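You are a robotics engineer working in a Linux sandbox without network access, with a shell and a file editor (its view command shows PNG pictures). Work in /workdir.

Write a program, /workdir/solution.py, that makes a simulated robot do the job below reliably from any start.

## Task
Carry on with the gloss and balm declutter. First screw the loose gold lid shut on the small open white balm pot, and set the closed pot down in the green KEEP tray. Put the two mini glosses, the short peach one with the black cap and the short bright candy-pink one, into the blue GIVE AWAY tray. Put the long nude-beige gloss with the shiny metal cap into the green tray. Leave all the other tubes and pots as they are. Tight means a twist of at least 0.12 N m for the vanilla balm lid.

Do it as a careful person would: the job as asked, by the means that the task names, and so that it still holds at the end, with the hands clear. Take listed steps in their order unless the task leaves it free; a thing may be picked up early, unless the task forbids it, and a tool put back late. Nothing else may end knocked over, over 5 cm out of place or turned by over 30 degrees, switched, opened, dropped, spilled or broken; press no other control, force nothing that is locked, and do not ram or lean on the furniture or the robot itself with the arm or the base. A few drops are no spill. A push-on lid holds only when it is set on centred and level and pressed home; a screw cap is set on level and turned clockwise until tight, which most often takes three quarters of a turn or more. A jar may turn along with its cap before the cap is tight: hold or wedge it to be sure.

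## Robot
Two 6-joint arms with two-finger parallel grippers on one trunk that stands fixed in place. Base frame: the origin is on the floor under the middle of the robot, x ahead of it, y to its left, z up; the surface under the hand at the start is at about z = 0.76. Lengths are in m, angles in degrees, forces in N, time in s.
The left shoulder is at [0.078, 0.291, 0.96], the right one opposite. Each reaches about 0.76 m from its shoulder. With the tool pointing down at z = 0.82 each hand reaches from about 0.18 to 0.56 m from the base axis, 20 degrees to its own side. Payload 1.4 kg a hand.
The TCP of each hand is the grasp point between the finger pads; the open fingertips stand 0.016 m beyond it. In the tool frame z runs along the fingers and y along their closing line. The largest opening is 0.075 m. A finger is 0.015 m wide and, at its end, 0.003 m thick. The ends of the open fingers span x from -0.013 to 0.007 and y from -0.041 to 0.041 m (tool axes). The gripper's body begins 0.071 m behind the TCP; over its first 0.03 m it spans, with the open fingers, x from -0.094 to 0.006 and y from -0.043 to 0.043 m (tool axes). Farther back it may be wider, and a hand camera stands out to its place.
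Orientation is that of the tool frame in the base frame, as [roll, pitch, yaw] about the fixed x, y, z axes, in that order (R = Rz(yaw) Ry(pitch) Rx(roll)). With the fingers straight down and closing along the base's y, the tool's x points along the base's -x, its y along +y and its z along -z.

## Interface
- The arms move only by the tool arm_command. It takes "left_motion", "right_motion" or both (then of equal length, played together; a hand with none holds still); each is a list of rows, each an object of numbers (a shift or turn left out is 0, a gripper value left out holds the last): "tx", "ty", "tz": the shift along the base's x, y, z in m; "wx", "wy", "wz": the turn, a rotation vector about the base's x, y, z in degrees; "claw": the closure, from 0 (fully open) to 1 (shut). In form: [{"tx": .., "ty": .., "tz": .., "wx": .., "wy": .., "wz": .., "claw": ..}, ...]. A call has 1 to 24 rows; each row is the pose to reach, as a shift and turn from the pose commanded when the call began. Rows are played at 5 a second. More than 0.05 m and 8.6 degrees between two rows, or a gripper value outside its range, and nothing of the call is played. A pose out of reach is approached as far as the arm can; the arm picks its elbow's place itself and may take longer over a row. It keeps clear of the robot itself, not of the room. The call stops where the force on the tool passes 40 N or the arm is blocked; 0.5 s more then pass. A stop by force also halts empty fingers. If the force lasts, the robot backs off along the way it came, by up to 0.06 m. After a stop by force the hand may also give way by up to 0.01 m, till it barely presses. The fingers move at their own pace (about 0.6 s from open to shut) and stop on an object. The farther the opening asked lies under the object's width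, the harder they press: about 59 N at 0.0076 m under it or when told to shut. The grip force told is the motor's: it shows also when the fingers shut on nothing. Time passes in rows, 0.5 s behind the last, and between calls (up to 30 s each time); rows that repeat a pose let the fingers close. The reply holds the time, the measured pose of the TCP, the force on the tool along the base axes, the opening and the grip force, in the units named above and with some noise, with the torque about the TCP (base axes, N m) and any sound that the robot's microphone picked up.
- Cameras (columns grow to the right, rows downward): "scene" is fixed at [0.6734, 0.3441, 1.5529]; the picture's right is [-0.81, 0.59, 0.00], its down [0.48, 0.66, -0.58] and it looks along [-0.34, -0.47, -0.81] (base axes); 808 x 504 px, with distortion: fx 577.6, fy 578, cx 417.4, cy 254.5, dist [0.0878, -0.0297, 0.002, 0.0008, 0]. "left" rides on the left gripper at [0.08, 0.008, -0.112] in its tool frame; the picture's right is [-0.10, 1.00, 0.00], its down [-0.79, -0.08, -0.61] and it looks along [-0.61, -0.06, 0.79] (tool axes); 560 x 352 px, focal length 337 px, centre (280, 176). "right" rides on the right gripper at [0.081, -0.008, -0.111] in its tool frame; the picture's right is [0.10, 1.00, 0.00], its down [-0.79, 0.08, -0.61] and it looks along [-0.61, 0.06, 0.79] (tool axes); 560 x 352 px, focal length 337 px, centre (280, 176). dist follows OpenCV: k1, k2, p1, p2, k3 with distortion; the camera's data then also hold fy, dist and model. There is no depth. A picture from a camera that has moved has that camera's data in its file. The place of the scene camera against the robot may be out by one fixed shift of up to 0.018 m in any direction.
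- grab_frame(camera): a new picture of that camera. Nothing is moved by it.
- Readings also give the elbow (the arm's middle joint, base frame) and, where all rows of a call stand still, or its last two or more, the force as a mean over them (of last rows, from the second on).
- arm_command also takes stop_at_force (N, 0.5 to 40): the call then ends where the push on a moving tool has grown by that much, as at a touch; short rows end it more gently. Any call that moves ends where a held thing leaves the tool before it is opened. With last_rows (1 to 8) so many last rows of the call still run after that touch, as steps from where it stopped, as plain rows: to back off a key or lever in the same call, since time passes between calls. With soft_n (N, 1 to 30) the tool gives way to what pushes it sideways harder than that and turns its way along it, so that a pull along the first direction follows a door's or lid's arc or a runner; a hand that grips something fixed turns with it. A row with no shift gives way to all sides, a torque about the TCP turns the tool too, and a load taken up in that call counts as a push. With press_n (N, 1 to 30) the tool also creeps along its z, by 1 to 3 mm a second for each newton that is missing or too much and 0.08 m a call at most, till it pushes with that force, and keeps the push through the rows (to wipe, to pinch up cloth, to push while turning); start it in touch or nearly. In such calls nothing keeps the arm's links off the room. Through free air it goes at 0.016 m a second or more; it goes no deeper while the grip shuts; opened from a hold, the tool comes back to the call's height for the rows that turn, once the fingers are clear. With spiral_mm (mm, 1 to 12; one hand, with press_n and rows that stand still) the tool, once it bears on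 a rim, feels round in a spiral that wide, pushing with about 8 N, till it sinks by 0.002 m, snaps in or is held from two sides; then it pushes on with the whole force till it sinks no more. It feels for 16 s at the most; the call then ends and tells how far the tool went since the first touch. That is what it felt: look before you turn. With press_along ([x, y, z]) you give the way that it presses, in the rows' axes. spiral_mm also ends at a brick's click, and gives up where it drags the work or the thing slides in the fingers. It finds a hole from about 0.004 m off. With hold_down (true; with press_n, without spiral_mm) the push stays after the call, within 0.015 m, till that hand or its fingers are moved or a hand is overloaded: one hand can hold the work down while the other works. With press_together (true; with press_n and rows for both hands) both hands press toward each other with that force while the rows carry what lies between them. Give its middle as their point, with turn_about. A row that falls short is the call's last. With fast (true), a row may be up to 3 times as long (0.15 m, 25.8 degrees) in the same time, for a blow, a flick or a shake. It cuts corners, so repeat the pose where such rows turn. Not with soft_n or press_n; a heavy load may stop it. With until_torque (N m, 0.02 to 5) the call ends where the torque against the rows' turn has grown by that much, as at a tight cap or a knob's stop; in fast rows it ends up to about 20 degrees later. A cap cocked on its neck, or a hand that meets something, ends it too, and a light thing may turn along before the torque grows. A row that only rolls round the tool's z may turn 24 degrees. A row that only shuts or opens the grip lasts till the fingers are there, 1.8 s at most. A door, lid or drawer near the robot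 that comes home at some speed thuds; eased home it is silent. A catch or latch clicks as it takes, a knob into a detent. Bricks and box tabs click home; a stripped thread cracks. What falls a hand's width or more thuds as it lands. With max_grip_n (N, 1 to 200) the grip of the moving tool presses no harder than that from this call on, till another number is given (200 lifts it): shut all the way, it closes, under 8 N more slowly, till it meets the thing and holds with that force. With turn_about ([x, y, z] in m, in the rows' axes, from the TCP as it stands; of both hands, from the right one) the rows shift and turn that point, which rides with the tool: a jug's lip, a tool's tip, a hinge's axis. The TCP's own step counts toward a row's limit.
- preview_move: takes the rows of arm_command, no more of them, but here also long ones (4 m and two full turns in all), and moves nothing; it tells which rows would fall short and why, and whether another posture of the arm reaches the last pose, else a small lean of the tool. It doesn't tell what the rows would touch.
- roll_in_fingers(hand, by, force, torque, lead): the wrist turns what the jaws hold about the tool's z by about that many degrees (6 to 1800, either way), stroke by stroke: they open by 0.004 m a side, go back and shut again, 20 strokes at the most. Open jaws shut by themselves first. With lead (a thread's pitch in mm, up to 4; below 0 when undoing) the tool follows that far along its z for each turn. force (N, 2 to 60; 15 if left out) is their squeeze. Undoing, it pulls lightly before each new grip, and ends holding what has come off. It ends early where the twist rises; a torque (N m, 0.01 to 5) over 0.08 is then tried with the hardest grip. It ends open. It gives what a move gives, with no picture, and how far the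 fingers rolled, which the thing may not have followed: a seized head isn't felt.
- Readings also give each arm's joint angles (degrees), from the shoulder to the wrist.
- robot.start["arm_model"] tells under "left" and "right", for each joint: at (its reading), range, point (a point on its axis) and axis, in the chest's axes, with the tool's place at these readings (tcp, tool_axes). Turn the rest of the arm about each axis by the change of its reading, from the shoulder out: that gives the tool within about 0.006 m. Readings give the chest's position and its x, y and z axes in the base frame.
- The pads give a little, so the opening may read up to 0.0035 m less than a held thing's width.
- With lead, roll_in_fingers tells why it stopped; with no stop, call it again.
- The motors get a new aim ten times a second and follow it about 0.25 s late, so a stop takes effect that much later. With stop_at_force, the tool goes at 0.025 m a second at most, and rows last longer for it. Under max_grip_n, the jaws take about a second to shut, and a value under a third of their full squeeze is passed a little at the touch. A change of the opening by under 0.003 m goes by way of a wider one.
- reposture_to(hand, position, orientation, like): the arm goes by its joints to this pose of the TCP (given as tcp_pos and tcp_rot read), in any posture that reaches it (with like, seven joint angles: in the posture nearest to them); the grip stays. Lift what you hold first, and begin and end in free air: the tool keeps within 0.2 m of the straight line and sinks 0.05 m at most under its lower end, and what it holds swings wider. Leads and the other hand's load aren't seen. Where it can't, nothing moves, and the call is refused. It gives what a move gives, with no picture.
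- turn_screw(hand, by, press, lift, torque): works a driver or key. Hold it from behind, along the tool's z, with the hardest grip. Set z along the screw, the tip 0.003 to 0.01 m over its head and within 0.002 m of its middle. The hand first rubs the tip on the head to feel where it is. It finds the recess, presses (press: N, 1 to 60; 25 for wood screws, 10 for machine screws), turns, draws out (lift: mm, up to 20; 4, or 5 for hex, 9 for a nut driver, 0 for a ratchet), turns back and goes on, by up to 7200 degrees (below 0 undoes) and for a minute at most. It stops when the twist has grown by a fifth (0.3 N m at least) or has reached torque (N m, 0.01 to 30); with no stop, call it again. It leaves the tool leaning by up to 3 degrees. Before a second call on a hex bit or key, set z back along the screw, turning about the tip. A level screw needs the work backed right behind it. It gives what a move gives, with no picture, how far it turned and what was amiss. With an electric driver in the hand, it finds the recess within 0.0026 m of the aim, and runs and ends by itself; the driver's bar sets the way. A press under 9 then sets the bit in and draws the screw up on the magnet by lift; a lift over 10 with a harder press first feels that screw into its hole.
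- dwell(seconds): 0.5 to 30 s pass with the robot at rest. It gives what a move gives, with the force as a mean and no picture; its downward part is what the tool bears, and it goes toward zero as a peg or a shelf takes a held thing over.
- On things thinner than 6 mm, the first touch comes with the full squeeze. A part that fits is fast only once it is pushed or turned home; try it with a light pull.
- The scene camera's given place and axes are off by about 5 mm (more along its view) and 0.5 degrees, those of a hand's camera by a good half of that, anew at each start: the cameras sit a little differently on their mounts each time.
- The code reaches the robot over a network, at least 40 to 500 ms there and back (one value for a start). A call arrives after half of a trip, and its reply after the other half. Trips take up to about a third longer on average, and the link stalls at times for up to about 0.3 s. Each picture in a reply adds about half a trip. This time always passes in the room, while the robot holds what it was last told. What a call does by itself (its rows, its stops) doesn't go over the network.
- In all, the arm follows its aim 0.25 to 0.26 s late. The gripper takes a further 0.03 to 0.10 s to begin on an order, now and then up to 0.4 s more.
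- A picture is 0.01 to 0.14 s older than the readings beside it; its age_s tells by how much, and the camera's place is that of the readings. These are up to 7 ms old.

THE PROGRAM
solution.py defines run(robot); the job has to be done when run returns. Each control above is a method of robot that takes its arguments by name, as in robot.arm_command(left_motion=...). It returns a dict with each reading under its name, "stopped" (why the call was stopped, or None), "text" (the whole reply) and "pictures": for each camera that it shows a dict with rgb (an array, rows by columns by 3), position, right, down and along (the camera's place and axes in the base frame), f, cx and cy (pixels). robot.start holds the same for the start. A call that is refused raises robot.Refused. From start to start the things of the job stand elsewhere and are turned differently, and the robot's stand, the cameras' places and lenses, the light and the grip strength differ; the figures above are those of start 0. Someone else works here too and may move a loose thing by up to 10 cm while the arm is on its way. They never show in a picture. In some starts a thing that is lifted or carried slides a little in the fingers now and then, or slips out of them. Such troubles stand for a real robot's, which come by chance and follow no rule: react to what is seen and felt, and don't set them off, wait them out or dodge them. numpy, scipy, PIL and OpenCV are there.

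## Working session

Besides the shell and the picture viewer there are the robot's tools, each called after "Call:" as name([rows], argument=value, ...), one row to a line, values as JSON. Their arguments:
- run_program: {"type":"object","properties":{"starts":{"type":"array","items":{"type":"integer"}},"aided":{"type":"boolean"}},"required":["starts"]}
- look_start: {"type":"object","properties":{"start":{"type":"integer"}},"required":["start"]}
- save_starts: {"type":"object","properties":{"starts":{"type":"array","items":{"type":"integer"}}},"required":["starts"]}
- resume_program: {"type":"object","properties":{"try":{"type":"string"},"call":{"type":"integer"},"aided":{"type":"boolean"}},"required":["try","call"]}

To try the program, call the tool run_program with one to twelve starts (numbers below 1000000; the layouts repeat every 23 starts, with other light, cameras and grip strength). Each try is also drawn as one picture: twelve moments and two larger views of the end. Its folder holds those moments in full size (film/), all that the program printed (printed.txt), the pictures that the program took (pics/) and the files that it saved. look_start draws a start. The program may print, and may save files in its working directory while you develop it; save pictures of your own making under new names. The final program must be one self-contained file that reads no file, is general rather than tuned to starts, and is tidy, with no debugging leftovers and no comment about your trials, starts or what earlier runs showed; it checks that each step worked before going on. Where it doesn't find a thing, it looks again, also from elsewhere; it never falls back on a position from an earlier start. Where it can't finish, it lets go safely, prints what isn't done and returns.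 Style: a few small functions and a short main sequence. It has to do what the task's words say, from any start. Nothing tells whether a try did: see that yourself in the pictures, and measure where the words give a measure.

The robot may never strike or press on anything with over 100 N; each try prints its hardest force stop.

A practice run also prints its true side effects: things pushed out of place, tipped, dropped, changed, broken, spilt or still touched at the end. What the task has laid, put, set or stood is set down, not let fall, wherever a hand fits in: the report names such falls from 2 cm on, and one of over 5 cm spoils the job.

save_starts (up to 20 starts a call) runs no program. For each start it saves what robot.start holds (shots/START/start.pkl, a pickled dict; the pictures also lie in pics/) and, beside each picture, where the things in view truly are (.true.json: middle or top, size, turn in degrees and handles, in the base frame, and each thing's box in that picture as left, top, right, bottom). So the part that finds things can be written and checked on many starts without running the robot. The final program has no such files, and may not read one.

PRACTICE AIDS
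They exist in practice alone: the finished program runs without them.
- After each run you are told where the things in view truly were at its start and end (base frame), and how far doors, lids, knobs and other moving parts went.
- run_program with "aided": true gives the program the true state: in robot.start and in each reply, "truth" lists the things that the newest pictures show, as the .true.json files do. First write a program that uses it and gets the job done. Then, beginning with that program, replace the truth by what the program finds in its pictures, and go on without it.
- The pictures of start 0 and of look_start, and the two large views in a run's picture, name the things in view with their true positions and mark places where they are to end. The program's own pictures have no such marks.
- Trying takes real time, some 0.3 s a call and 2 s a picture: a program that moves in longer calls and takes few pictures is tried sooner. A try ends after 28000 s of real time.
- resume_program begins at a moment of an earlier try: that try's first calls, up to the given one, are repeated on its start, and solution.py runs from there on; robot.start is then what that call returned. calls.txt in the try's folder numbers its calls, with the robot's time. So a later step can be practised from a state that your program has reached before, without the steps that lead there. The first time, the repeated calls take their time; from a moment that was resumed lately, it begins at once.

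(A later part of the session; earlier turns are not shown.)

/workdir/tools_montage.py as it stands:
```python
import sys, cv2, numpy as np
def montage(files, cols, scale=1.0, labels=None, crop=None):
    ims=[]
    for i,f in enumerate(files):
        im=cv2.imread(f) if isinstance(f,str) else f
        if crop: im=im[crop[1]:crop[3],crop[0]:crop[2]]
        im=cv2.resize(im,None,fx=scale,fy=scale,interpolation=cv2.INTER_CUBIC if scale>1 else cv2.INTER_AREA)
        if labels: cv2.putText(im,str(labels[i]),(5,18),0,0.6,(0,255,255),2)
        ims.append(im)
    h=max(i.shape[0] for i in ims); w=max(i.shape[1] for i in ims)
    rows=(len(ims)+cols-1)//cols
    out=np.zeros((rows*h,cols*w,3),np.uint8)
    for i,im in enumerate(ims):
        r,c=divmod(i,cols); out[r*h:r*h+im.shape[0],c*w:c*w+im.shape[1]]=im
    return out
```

View /workdir/tmp/m1.png

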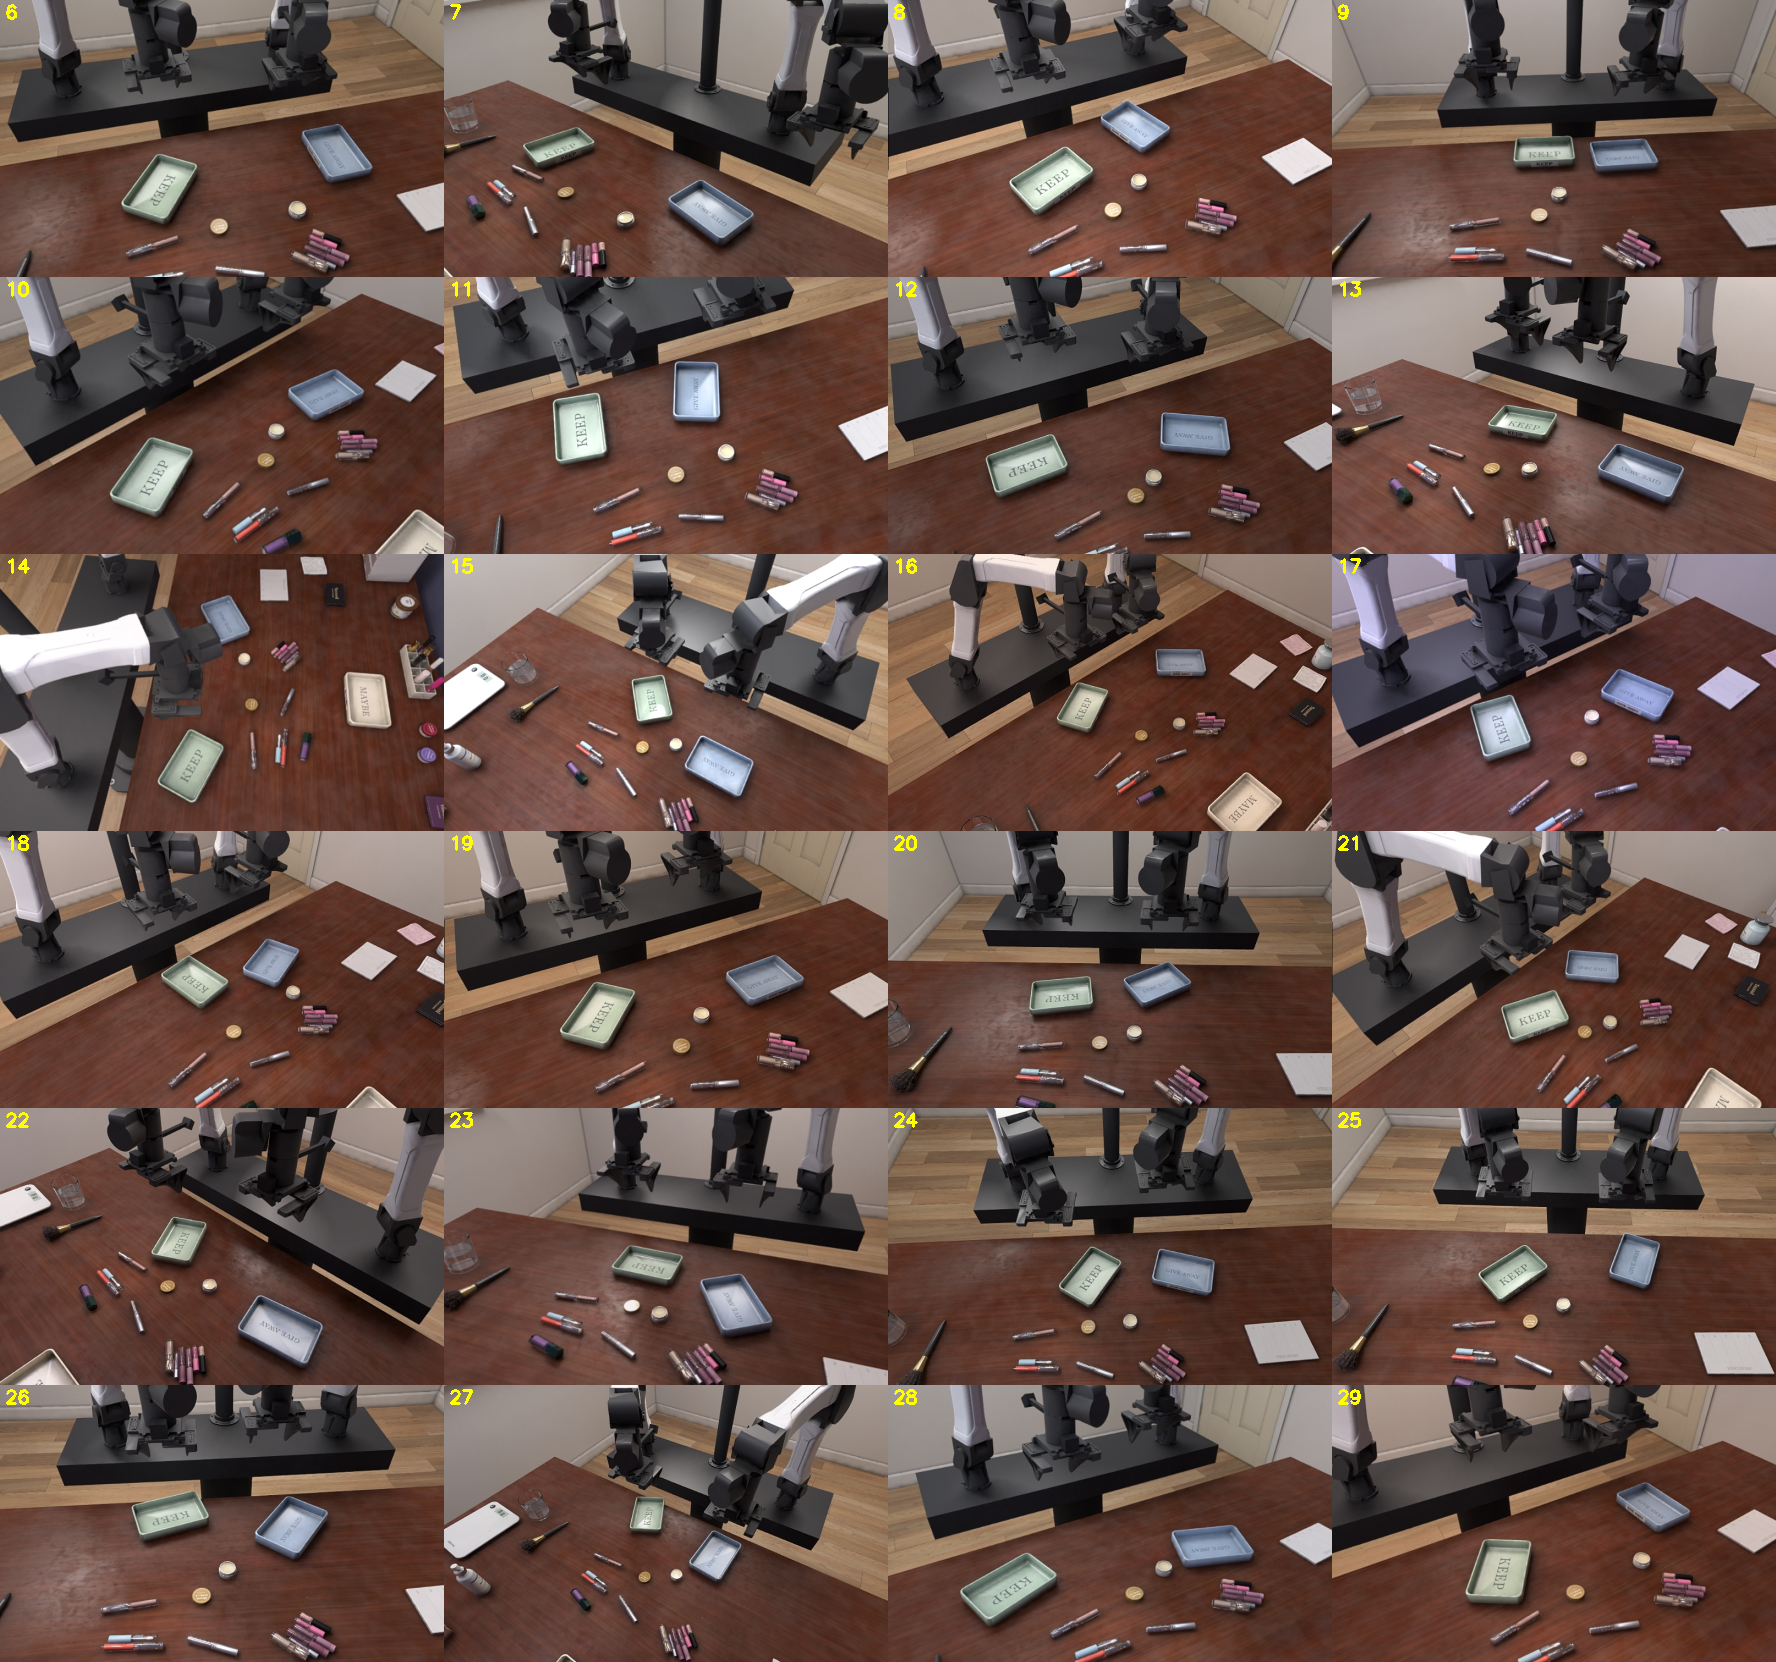

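View /workdir/tmp/m2.png

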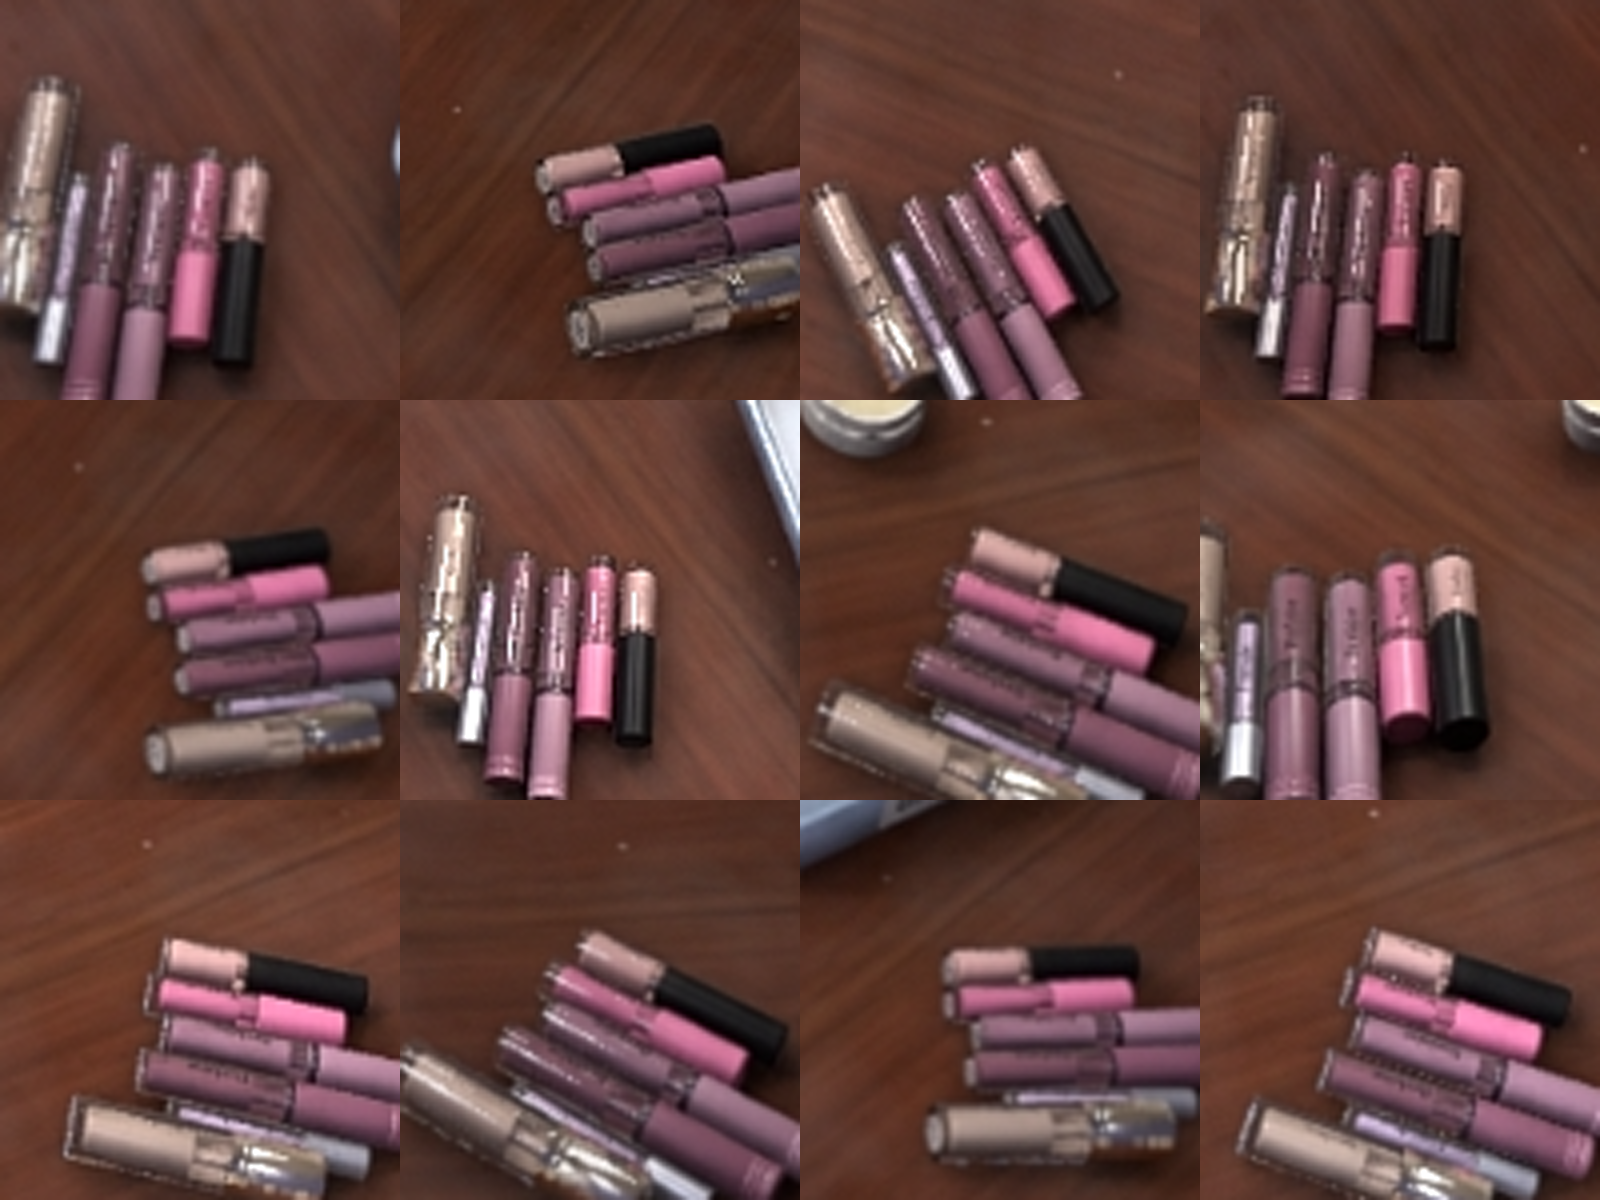

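```bash
cd /workdir; mkdir -p exp; cat > exp/lib0.py <<'E'
import numpy as np, pickle, time
from scipy.spatial.transform import Rotation as Rot
np.set_printoptions(precision=4, suppress=True, linewidth=200)
def down(yaw=0.0, lean=0.0):
    return Rot.from_euler('z', yaw, degrees=True)*Rot.from_euler('y', -lean, degrees=True)*Rot.from_euler('xyz',[180,0,180],degrees=True)
class Bot:
    def __init__(s, robot):
        s.r=robot; s.last=robot.start; s.log=[]
    def note(s, tag, rep):
        if 'left_tcp_pos' in rep: s.last=rep
        s.log.append((tag,rep)); return rep
    def pos(s,h): return np.array(s.last[h+'_tcp_pos'])
    def rot(s,h): return Rot.from_euler('xyz',s.last[h+'_tcp_rot'],degrees=True)
    def rows(s,d,w,claw=None,step=0.03,turn=8.0,hold=0):
        n=int(max(1,np.ceil(np.linalg.norm(d)/step),np.ceil(np.linalg.norm(w)/turn)))
        out=[]
        for k in list(range(1,n+1))+[n]*hold:
            r=dict(zip(['tx','ty','tz','wx','wy','wz'],map(float,np.r_[d,w]*k/n)))
            if claw is not None: r['claw']=float(claw)
            out.append(r)
        return out
    def shift(s,h,d=(0,0,0),w=(0,0,0),claw=None,step=0.03,turn=8.0,hold=0,tag='',**kw):
        return s.note(tag or 'shift',s.r.arm_command(**{h+'_motion':s.rows(np.array(d,float),np.array(w,float),claw,step,turn,hold)},**kw))
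    def goto(s,h,p,R,n=1,claw=None,**kw):
        for i in range(n):
            d=np.array(p)-s.pos(h); w=(R*s.rot(h).inv()).as_rotvec(degrees=True)
            s.shift(h,d,w,claw,**kw)
            print(h,'goto',np.array(p),'err mm',(s.pos(h)-p)*1000,'deg',(s.rot(h)*R.inv()).as_rotvec(degrees=True),'F',s.last[h+'_force'],s.last['stopped'],'t',s.last['time'])
    def pic(s,c,tag=''):
        rep=s.r.grab_frame(camera=c); s.log.append(('pic:'+tag,dict(s.last,**rep))); return rep
    def save(s):
        pickle.dump(s.log,open('log.pkl','wb'))
def things(rep):
    t=rep['truth']
    if isinstance(t,dict): t=t.get('things',t)
    return {x['name']:x for x in t if 'centre' in x}
E
cat exp/lib0.py > solution.py; cat >> solution.py <<'E'
def run(robot):
    b=Bot(robot)
    print(type(robot.start['truth']), str(robot.start['truth'])[:600])
    print([m for m in dir(robot) if not m.startswith('_')])
    b.goto('right',[0.52,-0.09,0.88],down(0),3)
    print(b.last['text']); print(b.last.keys(), b.last['pictures'].keys())
    r=b.pic('right'); print(r.keys()); print(r['text'])
    b.goto('right',[0.52,-0.09,0.82],down(0),3)
    b.pic('right'); b.pic('scene')
    b.shift('right',claw=0.5,hold=3); b.pic('right'); print(b.last['right_width'])
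    b.shift('right',claw=1.0,hold=3); b.pic('right'); print(b.last['right_width'])
    b.shift('right',claw=0.0,hold=3)
    b.goto('right',[0.35,-0.25,0.95],down(0),1)
    b.goto('left',[0.59,0.11,0.88],down(0),2)
    b.pic('left')
    b.goto('left',[0.59,0.11,0.82],down(-39),2)
    b.pic('left')
    b.goto('left',[0.59,0.11,0.82],down(51),2)
    b.pic('left'); b.pic('scene')
    b.goto('left',[0.528,-0.017,0.82],down(-30),2)
    b.pic('left')
    b.save()
E
```

```text
(no output)
```

Call:
run_program(starts=[0], aided=true)

```text
start 0: the program ran to its end; ended at 23 s after 28 calls; force stops 0; side effects: none; picture: runs/003_start0/film.png
truly, at the start (base frame, m): vanilla balm pot middle [0.528, -0.017, 0.768], turned -124.0 degrees; keep tray top [0.367, -0.107, 0.764], turned -92.0 degrees; peach mini lip gloss middle [0.59, 0.113, 0.767], turned -39.0 degrees; give away tray middle [0.447, 0.139, 0.774], turned -150.0 degrees; pink mini lip gloss middle [0.601, 0.103, 0.766], turned -39.0 degrees; nude lip gloss middle [0.529, -0.215, 0.767], turned -174.0 degrees; keep tray middle [0.367, -0.107, 0.774], turned -92.0 degrees; vanilla balm lid middle [0.52, -0.09, 0.764], turned -90.0 degrees; nude lip gloss wand middle [0.531, -0.234, 0.767], turned -174.0 degrees; clear lip gloss middle [0.604, -0.202, 0.767], turned 176.0 degrees; clear lip gloss wand middle [0.603, -0.221, 0.767], turned 176.0 degrees; peach mini lip gloss wand middle [0.6, 0.125, 0.767], turned -39.0 degrees; coral lip gloss wand middle [0.619, -0.214, 0.767], turned -4.0 degrees; slim cherry lipstick middle [0.62, -0.096, 0.766], turned -22.0 degrees; pink mini lip gloss wand middle [0.609, 0.113, 0.766], turned -39.0 degrees; coral lip gloss middle [0.617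, -0.232, 0.767], turned -4.0 degrees
truly, at the end (base frame, m): vanilla balm pot middle [0.528, -0.017, 0.768], turned -124.0 degrees; keep tray top [0.367, -0.107, 0.764], turned -92.0 degrees; peach mini lip gloss middle [0.59, 0.113, 0.767], turned -39.0 degrees; give away tray middle [0.447, 0.139, 0.774], turned -150.0 degrees; pink mini lip gloss middle [0.601, 0.103, 0.766], turned -39.0 degrees; nude lip gloss middle [0.529, -0.215, 0.767], turned -174.0 degrees; keep tray middle [0.367, -0.107, 0.774], turned -92.0 degrees; peach mini lip gloss wand middle [0.6, 0.125, 0.767], turned -39.0 degrees; pink mini lip gloss wand middle [0.609, 0.113, 0.766], turned -39.0 degrees; dusty rose lip gloss middle [0.619, 0.103, 0.767], turned -40.0 degrees; plum lip gloss middle [0.627, 0.089, 0.767], turned -40.0 degrees; dusty rose lip gloss wand middle [0.63, 0.116, 0.767], turned -40.0 degrees; pearl lip oil middle [0.636, 0.058, 0.769], turned -40.0 degrees; slim lilac lip gloss middle [0.641, 0.086, 0.765], turned -41.0 degrees; plum lip gloss wand middle [0.638, 0.101, 0.767], turned -40.0 degrees; pearl lip oil wand middle [0.644, 0.068, 0.769], turned -40.0 degrees
, -2.4, -1.6]
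right_torque: [0.03, -0.14, -0.03]
right_width: 0.0753
right_grip_force: 0.1
right_joint angles: [23.5, 61.6, 0.0, 29.5, 86.6, 90.4, 23.7]
right_elbow: [0.2941, -0.1961, 1.0839]
right hand out of reach, approached as far as the arm can: row 1 (row 1: joint 4 at its end (1 is at the shoulder); short by 0.021 m and 1.0 degrees)
right joints allow a turn about the tool's z of: [90.0, -10.0]
chest position: [-0.0001, 0.0, 0.96]
chest axes: [[1.0, 0.0, 0.0], [0.0, 1.0, 0.0], [0.0, 0.0, 1.0]]
dict_keys(['stopped', 'text', 'time', 'left_tcp_pos', 'left_tcp_rot', 'left_force', 'left_torque', 'left_width', 'left_grip_force', 'left_joint angles', 'left_elbow', 'right_tcp_pos', 'right_tcp_rot', 'right_force', 'right_torque', 'right_width', 'right_grip_force', 'right_joint angles', 'right_elbow', 'right hand out of reach, approached as far as the arm can', "right joints allow a turn about the tool's z of", 'chest position', 'chest axes', 'truth', 'pictures']) dict_keys([])
dict_keys(['stopped', 'text', 'taken', 'truth', 'pictures'])
taken
right goto [ 0.52 -0.09  0.82] err mm [-25.   -5.5  52.7] deg [ 0.8936 -2.4023 -0.2811] F [-9.1, -2.9, -0.9] None t 5.0
right goto [ 0.52 -0.09  0.82] err mm [-22.4  -4.7  41.9] deg [ 0.6999 -2.2     0.0134] F [-6.6, -2.2, -1.1] None t 5.8
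right goto [ 0.52 -0.09  0.82] err mm [-12.6  -0.9  29.9] deg [ 1.2996 -3.4998  0.0397] F [-4.1, -1.5, 0.4] None t 6.6
0.0381
0.0
right goto [ 0.35 -0.25  0.95] err mm [ 3.1 -1.5 10.5] deg [-0.1002  0.0998  0.2001] F [5.7, 2.5, 1.4] None t 14.6
left goto [0.59 0.11 0.88] err mm [-121.2   16.6   46. ] deg [ 0.1012 -0.6998  0.2006] F [5.0, -2.1, 2.9] None t 16.6
left goto [0.59 0.11 0.88] err mm [-119.9   16.5   43.2] deg [ 0.1009 -0.4998  0.2004] F [-0.8, 0.1, 0.7] None t 17.4
left goto [0.59 0.11 0.82] err mm [-114.3   16.6   95.6] deg [-0.3463 -0.6305 36.6989] F [-5.7, 1.8, -0.2] None t 18.4
left goto [0.59 0.11 0.82] err mm [-110.    16.5   88.2] deg [-0.1889 -0.4711 34.2998] F [-10.0, 2.6, -2.4] None t 19.2
left goto [0.59 0.11 0.82] err mm [-102.5   15.6   81.2] deg [  0.3373  -1.2133 -52.0001] F [-3.2, 1.1, 1.0] None t 20.2
left goto [0.59 0.11 0.82] err mm [-95.5  14.1  73.4] deg [  0.328   -1.335  -48.4012] F [-0.4, -0.8, 1.4] None t 21.0
left goto [ 0.528 -0.017  0.82 ] err mm [-31.3 136.   65. ] deg [-0.9367 -1.644  31.6893] F [6.6, -2.2, 0.2] None t 22.4
left goto [ 0.528 -0.017  0.82 ] err mm [-32.7 129.7  60.2] deg [-0.7302 -1.1662 30.094 ] F [7.6, -3.3, -0.4] None t 23.2
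```

```bash
cd /workdir; ls runs/003_start0 runs/003_start0/*/; head -c 3500 runs/003_start0/printed.txt; cat runs/003_start0/calls.txt | head -8
```

```text
runs/003_start0:
calls.txt
film
film.png
log.pkl
pics
printed.txt
solution.py

runs/003_start0/film/:
00_0s.png
01_5s.png
02_5s.png
03_7s.png
04_7s.png
05_12s.png
06_12s.png
07_18s.png
08_18s.png
09_21s.png
10_21s.png
11_23s.png

runs/003_start0/pics/:
000_left.json
000_left.png
000_right.json
000_right.png
000_scene.json
000_scene.png
004_right.json
004_right.png
009_right.json
009_right.png
010_scene.json
010_scene.png
012_right.json
012_right.png
014_right.json
014_right.png
020_left.json
020_left.png
024_left.json
024_left.png
027_left.json
027_left.png
028_scene.json
028_scene.png
031_left.json
031_left.png
<class 'list'> [{'name': 'vanilla balm pot', 'centre': [0.528, -0.017, 0.768], 'size': [0.038, 0.038, 0.017], 'yaw': -124.0, 'tilt': 0, 'foot_top_z': [0.76, 0.777]}, {'name': 'keep tray', 'top': [0.367, -0.107, 0.764], 'size': [0.156, 0.1], 'yaw': -92.0}, {'name': 'peach mini lip gloss', 'centre': [0.59, 0.113, 0.767], 'size': [0.014, 0.014, 0.034], 'yaw': -39.0, 'tilt': 90, 'foot_top_z': [0.76, 0.774]}, {'name': 'give away tray', 'centre': [0.447, 0.139, 0.774], 'size': [0.17, 0.115, 0.028], 'yaw': -150.0, 'tilt': 0, 'foot_top_z': [0.76, 0.788]}, {'name': 'pink mini lip gloss', 'centre': [0.601, 0.103, 0.76
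['Refused', 'start']
right goto [ 0.52 -0.09  0.88] err mm [-45.6 -10.7  21.9] deg [ 0.0983 -1.0002 -0.1991] F [-5.2, -2.3, -1.8] None t 2.2
right goto [ 0.52 -0.09  0.88] err mm [-41.4  -8.9  21.5] deg [ 0.3968 -1.8007 -0.1937] F [-8.2, -3.3, -1.5] None t 3.0
right goto [ 0.52 -0.09  0.88] err mm [-37.9  -7.9  18.8] deg [ 0.5961 -2.201  -0.1885] F [-7.2, -2.4, -1.6] None t 3.8
time: 3.8
left_tcp_pos: [0.296, 0.1529, 0.9786]
left_tcp_rot: [179.3, -0.3, 179.8]
left_force: [0.0, 0.6, 1.4]
left_torque: [-0.02, 0.02, 0.02]
left_width: 0.0751
left_grip_force: 0.1
left_joint angles: [28.0, 10.1, 0.0, 93.9, 76.5, 90.5, 27.7]
left_elbow: [0.1178, 0.2687, 1.2198]
right_tcp_pos: [0.4821, -0.0979, 0.8988]
right_tcp_rot: [179.4, 2.2, 179.8]
right_force: [-7.2, -2.4, -1.6]
right_torque: [0.03, -0.14, -0.03]
right_width: 0.0753
right_grip_force: 0.1
right_joint angles: [23.5, 61.6, 0.0, 29.5, 86.6, 90.4, 23.7]
right_elbow: [0.2941, -0.1961, 1.0839]
right hand out of reach, approached as far as the arm can: row 1 (row 1: joint 4 at its end (1 is at the shoulder); short by 0.021 m and 1.0 degrees)
right joints allow a turn about the tool's z of: [90.0, -10.0]
chest position: [-0.0001, 0.0, 0.96]
chest axes: [[1.0, 0.0, 0.0], [0.0, 1.0, 0.0], [0.0, 0.0, 1.0]]
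dict_keys(['stopped', 'text', 'time', 'left_tcp_pos', 'left_tcp_rot', 'left_force', 'left_torque', 'left_width', 'left_grip_force', 'left_joint angles', 'left_elbow', 'right_tcp_pos', 'right_tcp_rot', 'right_force', 'right_torque', 'right_width', 'right_grip_force', 'right_joint angles', 'right_elbow', 'right hand out of reach, approached as far as the arm can', "right joints allow a turn about the tool's z of", 'chest position', 'chest axes', 'truth', 'pictures']) dict_keys([])
dict_keys(['stopped', 'text', 'taken', 'truth', 'pictures'])
taken
right goto [ 0.52 -0.09  0.82] err mm [-25.   -5.5  52.7] deg [ 0.8936 -2.4023 -0.2811] F [-9.1, -2.9, -0.9] None t 5.0
right goto [ 0.52 -0.09  0.82] err mm [-22.4  -4.7  41.9] deg [ 0.6999 -2.2     0.0134] F [-6.6, -2.2, -1.1] None t 5.8
right goto [ 0.52 -0.09  0.82] err mm [-12.6  -0.9  29.9] deg [ 1.2996 -3.4998  0.0397] F [-4.1, -1.5, 0.4] None t 6.6
0.0381
0.0
right goto [ 0.35 -0.25  0.95] err mm [ 3.1 -1.5 10.5] deg [-0.1002  0.0998  0.2001] F [5.7, 2.5, 1.4] None t 14.6
left goto [0.59 0.11 0.88] err mm [-121.2   16.6   46. ] deg [ 0.1012 -0.6998  0.2006] F [5.0, -2.1, 2.9] None t 16.6
left goto [0.59 0.11 0.88] err mm [-119.9   16.5   43.2] deg [ 0.1009 -0.4998  0.2004] F [-0.8, 0.1, 0.7] None t 17.4
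left goto [0.59 0.11 0.82] err mm [-114.3   16.6   95.6] deg [-0.3463 -0.6305 36.6989] F [-5.7, 1.8, -0.2] None t 18.4
left goto [0.59 0.11 0.82] err mm [-110.    16.5   88.2] deg [-0.1889 -0.4711 34.2998] F [-10.0, 2.6, -2.4] None t 19.2
left goto [0.59 0.11 0.82] err mm [-102.5   15.6   81.2] deg [  0.3373  -1.2133 -52.0001] F [-3.2, 1.1, 1.0] N1 2.2 s arm_command
2 3.0 s arm_command
3 3.8 s arm_command
4 3.9 s grab_frame
5 5.0 s arm_command
6 5.8 s arm_command
7 6.6 s arm_command
8 6.8 s grab_frame
```

View /workdir/runs/003_start0/film.png

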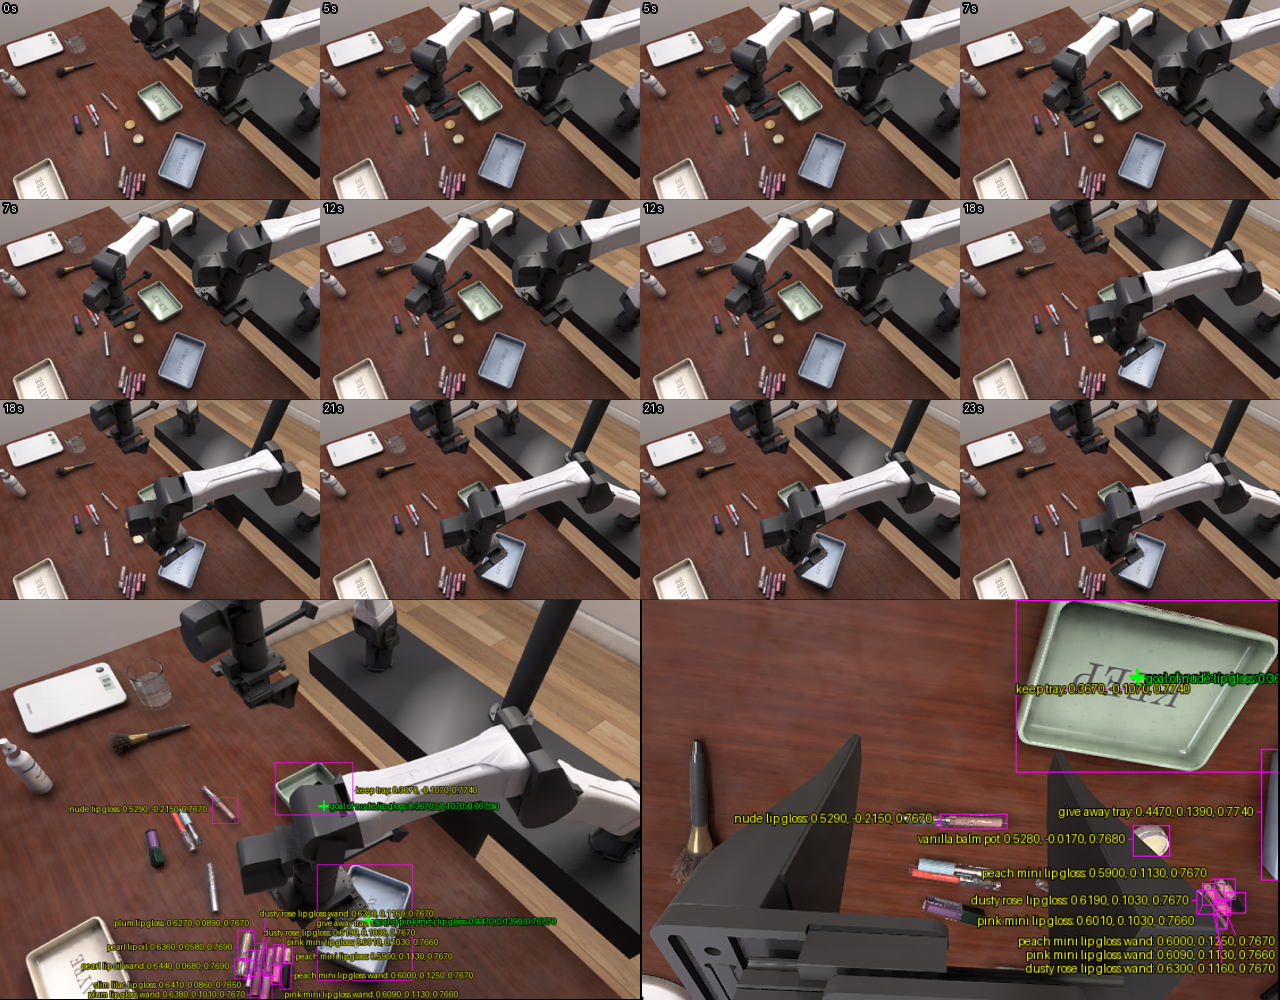

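```bash
cd /workdir; cat > exp/kin.py <<'E'
import numpy as np, pickle
from scipy.spatial.transform import Rotation as Rot
from scipy.optimize import least_squares
def rodr(a,t):
    K=np.array([[0,-a[2],a[1]],[a[2],0,-a[0]],[-a[1],a[0],0]])
    return np.eye(3)+np.sin(t)*K+(1-np.cos(t))*K@K
class Kin:
    def __init__(s,start,h):
        m=start['arm_model'][h]; keep=[0,1,3,4,5,6]; s.keep=keep
        s.q0=np.array(m['at'])[keep]; s.rng=np.array(m['range'])[keep]
        c=np.array(start['chest position']); A=np.array(start['chest axes']).T
        s.pt=np.array(m['point'])[keep]@A.T+c; s.ax=np.array(m['axis'])[keep]@A.T
        s.ax/=np.linalg.norm(s.ax,axis=1)[:,None]
        s.p0=A@np.array(m['tcp'])+c; s.R0=Rot.from_matrix(A@np.array(m['tool_axes']).T).as_matrix()
    def fk(s,q,full=False):
        R=np.eye(3); t=np.zeros(3); P=[];X=[]
        for i in range(6):
            P.append(R@s.pt[i]+t); X.append(R@s.ax[i])
            Ri=rodr(s.ax[i],np.radians(q[i]-s.q0[i]))
            t=t+R@(s.pt[i]-Ri@s.pt[i]); R=R@Ri
        if full: return R@s.p0+t,R@s.R0,np.array(P),np.array(X)
        return R@s.p0+t,R@s.R0
    def ik(s,p,R,q=None,margin=0):
        q=np.array(s.q0 if q is None else q,float)
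        lo=s.rng[:,0]+margin; hi=s.rng[:,1]-margin
        for it in range(60):
            pp,RR,P,X=s.fk(q,True)
            e=np.r_[p-pp,0.2*Rot.from_matrix(R@RR.T).as_rotvec()]
            if np.linalg.norm(e)<1e-5: break
            J=np.vstack([np.cross(X,pp-P).T,0.2*X.T])
            dq=np.degrees(np.linalg.solve(J.T@J+1e-5*np.eye(6),J.T@e))
            dq*=min(1,20/np.abs(dq).max())
            q=np.clip(q+dq,lo,hi)
        return q,np.linalg.norm(e)
def down(yaw=0.0, lean=0.0):
    return (Rot.from_euler('z', yaw, degrees=True)*Rot.from_euler('y', -lean, degrees=True)*Rot.from_euler('xyz',[180,0,180],degrees=True)).as_matrix()
E
cat > tmp/reach.py <<'E'
import sys; sys.path.insert(0,'exp')
from kin import *
np.set_printoptions(precision=3,suppress=True,linewidth=200)
st=pickle.load(open('shots/0/start.pkl','rb'))
log=pickle.load(open('runs/003_start0/log.pkl','rb'))
K={h:Kin(st,h) for h in ['left','right']}
for tag,r in log[::3]:
    for h in K:
        p,R=K[h].fk(np.array(r[h+'_joint angles'])[K[h].keep])
        print(h,(p-r[h+'_tcp_pos'])*1000,Rot.from_matrix(R@Rot.from_euler('xyz',r[h+'_tcp_rot'],degrees=True).as_matrix().T).as_rotvec(degrees=True))
k=K['left']
print('radial reach (from j1 axis) vs lean and z; yaw along radial')
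for z in [0.776,0.79,0.82,0.86,0.9,0.95]:
    o=[]
    for lean in [-10,0,5,10,15,20,30,45,60]:
        ok=[r for r in np.arange(0.1,0.8,0.01) if k.ik(np.array([0.06+r,0.3,z]),down(0,lean),[0,60,50,60,90,0],2)[1]<1e-4]
        o.append(f'{lean}:{min(ok):.2f}-{max(ok):.2f}' if ok else f'{lean}:none')
    print(z,o)
print('yaw rel radial')
for yaw in [0,30,45,60,90,115]:
    ok=[r for r in np.arange(0.1,0.8,0.01) if k.ik(np.array([0.06+r,0.3,0.777]),down(yaw,0),[0,60,50,60,90,0],2)[1]<1e-4]
    print(yaw,min(ok),max(ok))
E
python3 tmp/reach.py
```

```text
left [-0.118 -0.093  0.122] [-0.024  0.016 -0.115]
right [ 0.085 -0.162 -0.445] [-0.058 -0.081 -0.018]
left [-0.018  0.007  0.122] [-0.024 -0.084 -0.115]
right [ 0.124 -0.551  0.199] [-0.037 -0.071 -0.033]
left [-0.018  0.007  0.122] [-0.024 -0.084 -0.115]
right [ 0.027 -0.185 -0.298] [-0.026  0.014 -0.059]
left [-0.018  0.007  0.122] [-0.024 -0.084 -0.115]
right [-0.255  0.333 -0.409] [-0.05   0.032 -0.058]
left [-0.018  0.007  0.122] [-0.024 -0.084 -0.115]
right [-0.269  0.148 -0.138] [ 0.016 -0.075 -0.065]
left [-0.227 -0.509  0.184] [-0.073 -0.056 -0.114]
right [-0.15  -0.329 -0.098] [-0.024 -0.022 -0.013]
left [ 0.311 -0.304  0.276] [-0.064 -0.082 -0.013]
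right [-0.59  -0.292 -0.46 ] [-0.038  0.077 -0.013]
left [0.049 0.287 0.218] [-0.01   0.007 -0.01 ]
right [-0.49  -0.292 -0.46 ] [-0.038  0.077 -0.013]
left [0.224 0.16  0.325] [-0.05  -0.066 -0.009]
right [-0.49  -0.292 -0.46 ] [-0.038  0.077 -0.013]
left [-0.027 -0.43   0.02 ] [-0.02  -0.034 -0.009]
right [-0.39  -0.192  0.022] [-0.024 -0.022 -0.013]
radial reach (from j1 axis) vs lean and z; yaw along radial
0.776 ['-10:0.10-0.44', '0:0.10-0.48', '5:0.10-0.51', '10:0.10-0.53', '15:0.12-0.55', '20:0.14-0.57', '30:0.19-0.61', '45:0.26-0.67', '60:0.30-0.72']
0.79 ['-10:0.10-0.44', '0:0.10-0.48', '5:0.10-0.50', '10:0.10-0.52', '15:0.10-0.55', '20:0.13-0.57', '30:0.18-0.61', '45:0.25-0.67', '60:0.30-0.72']
0.82 ['-10:0.10-0.43', '0:0.10-0.48', '5:0.10-0.50', '10:0.10-0.52', '15:0.10-0.54', '20:0.10-0.56', '30:0.13-0.61', '45:0.23-0.67', '60:0.30-0.72']
0.86 ['-10:0.10-0.41', '0:0.10-0.46', '5:0.10-0.49', '10:0.10-0.51', '15:0.10-0.53', '20:0.10-0.55', '30:0.10-0.60', '45:0.14-0.66', '60:0.28-0.71']
0.9 ['-10:0.10-0.38', '0:0.10-0.44', '5:0.10-0.47', '10:0.10-0.50', '15:0.10-0.52', '20:0.10-0.54', '30:0.10-0.58', '45:0.12-0.65', '60:0.19-0.71']
0.95 ['-10:0.10-0.33', '0:0.10-0.41', '5:0.10-0.44', '10:0.10-0.47', '15:0.10-0.49', '20:0.10-0.52', '30:0.10-0.56', '45:0.10-0.63', '60:0.16-0.70']
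yaw rel radial
0 0.1 0.47999999999999976
30 0.1 0.48999999999999977
45 0.1 0.4999999999999998
60 0.1 0.4999999999999998
90 0.1 0.5299999999999998
115 0.11 0.5499999999999998
```

```bash
cd /workdir; python3 -c "
from tools_montage import *
cv2.imwrite('tmp/m.png',montage([f'runs/003_start0/pics/{n}.png' for n in ['009_right','012_right','014_right','027_left']],2,1.5))"
```

```text
(no output)
```

View /workdir/tmp/m.png

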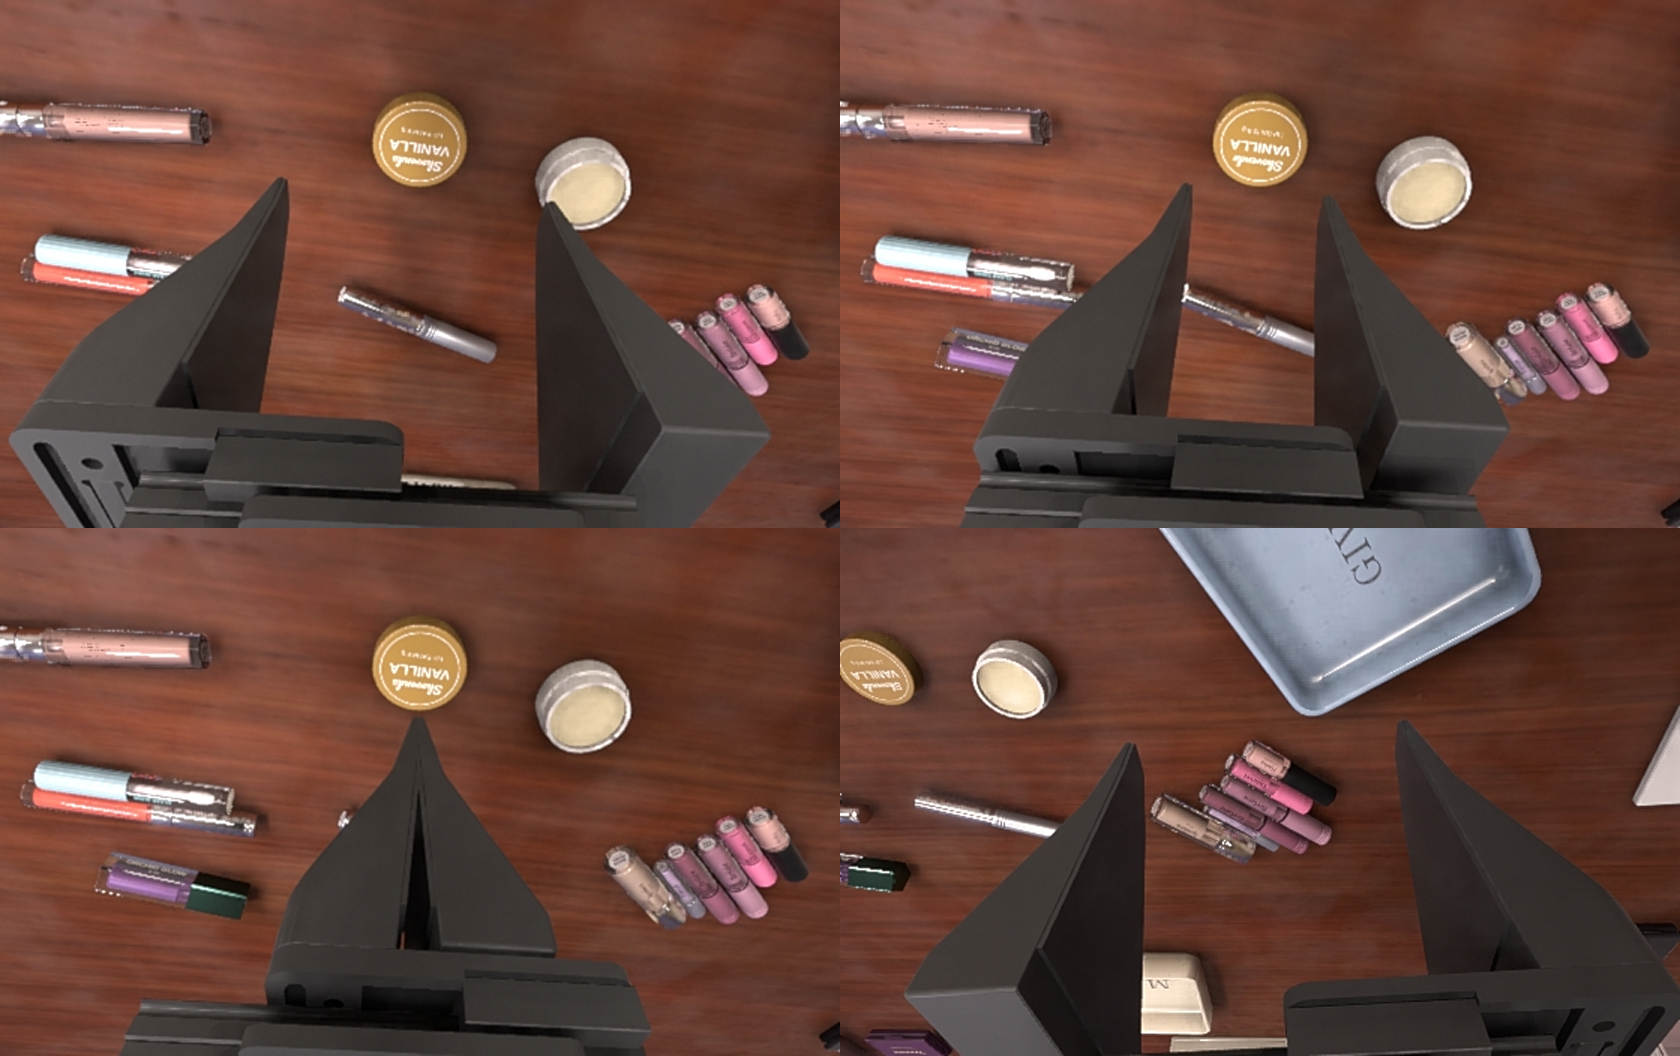

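```bash
cd /workdir; cat > exp/lib1.py <<'E'
import time
np.set_printoptions(precision=4, suppress=True, linewidth=200)
def rv(R): return Rot.from_matrix(R).as_rotvec(degrees=True)
class Bot:
    def __init__(s, robot):
        s.r=robot; s.last=robot.start; s.log=[('start',robot.start)]; s.K={h:Kin(robot.start,h) for h in ['left','right']}
        s.cmd={h:(s.pos(h),s.rot(h)) for h in s.K}
    def note(s, tag, rep):
        if 'left_tcp_pos' in rep: s.last=rep
        s.log.append((tag,dict(rep,cmd=dict(s.cmd)))); return rep
    def pos(s,h): return np.array(s.last[h+'_tcp_pos'])
    def rot(s,h): return Rot.from_euler('xyz',s.last[h+'_tcp_rot'],degrees=True).as_matrix()
    def q(s,h): return np.array(s.last[h+'_joint angles'])[s.K[h].keep]
    def play(s,h,poses,claw=None,tag='move',**kw):
        for i in range(0,len(poses),24):
            p0,R0=s.cmd[h]; rows=[]
            for p,R in poses[i:i+24]:
                r=dict(zip(['tx','ty','tz','wx','wy','wz'],map(float,np.r_[p-p0,rv(R@R0.T)])))
                if claw is not None: r['claw']=float(claw)
                rows.append(r)
            rep=s.r.arm_command(**{h+'_motion':rows},**kw)
            s.cmd[h]=(p,R); s.note(tag,rep)
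        return rep
    def line(s,h,p,R,step=0.03,turn=8.0):
        p0,R0=s.cmd[h]; p=np.array(p,float); d=p-p0; w=rv(R@R0.T)
        n=int(max(1,np.ceil(np.linalg.norm(d)/step),np.ceil(np.linalg.norm(w)/turn)))
        return [(p0+d*k/n,Rot.from_rotvec(w*k/n,degrees=True).as_matrix()@R0) for k in range(1,n+1)]
    def goto(s,h,p,R,claw=None,hold=0,step=0.03,turn=8.0,quiet=False,**kw):
        L=s.line(h,p,R,step,turn); L+=[L[-1]]*hold
        s.play(h,L,claw,**kw)
        if not quiet: print(h,'goto',np.array(p),'err mm',(s.pos(h)-p)*1000,'deg',rv(s.rot(h)@R.T),'F',s.last[h+'_force'],s.last[h+'_torque'],s.last['stopped'],'t',s.last['time'],[k for k in s.last if 'reach' in k])
    def pic(s,c,tag=''):
        rep=s.r.grab_frame(camera=c); s.log.append(('pic:'+c+':'+tag,dict(s.last,**rep))); return rep
    def save(s):
        pickle.dump(s.log,open('log.pkl','wb'))
def things(rep):
    return {x['name']:x for x in rep['truth'] if 'centre' in x}
E
cat exp/kin.py exp/lib1.py > solution.py; cat >> solution.py <<'E'
def run(robot):
    b=Bot(robot)
    rng=np.random.default_rng(1)
    T=things(robot.start)
    lid=np.array(T['vanilla balm lid']['centre'])
    for h,sg in [('right',-1),('left',1)]:
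        home=b.cmd[h]
        n=0
        while n<22:
            p=np.array([lid[0]+rng.uniform(-0.18,0.08),lid[1]+(rng.uniform(-0.15,0.12) if sg<0 else rng.uniform(0.0,0.28)),rng.uniform(0.84,0.92)])
            az=np.degrees(np.arctan2(p[1]-sg*0.3,p[0]-0.06))
            R=down(az+rng.uniform(-45,45) if n%4 else az+rng.uniform(-90,90),rng.uniform(0,30))
            if any(b.K[h].ik(pp,RR,b.q(h),4)[1]>1e-4 for pp,RR in b.line(h,p,R)): continue
            n+=1
            b.goto(h,p,R,hold=1); b.pic(h)
        if h=='left':
            p=np.array([0.55,0.15,0.84]); R=down(-39,25)
            b.goto(h,p,R)
            for ax in range(3):
                for d in [1]*6+[-1]*12+[1]*6:
                    p=p+np.eye(3)[ax]*d*0.0015
                    b.goto(h,p,R,tag='step')
        b.goto(h,np.array([0.25,sg*0.33,0.95]),down(0))
    b.pic('scene')
    b.save()
E
```

```text
(no output)
```

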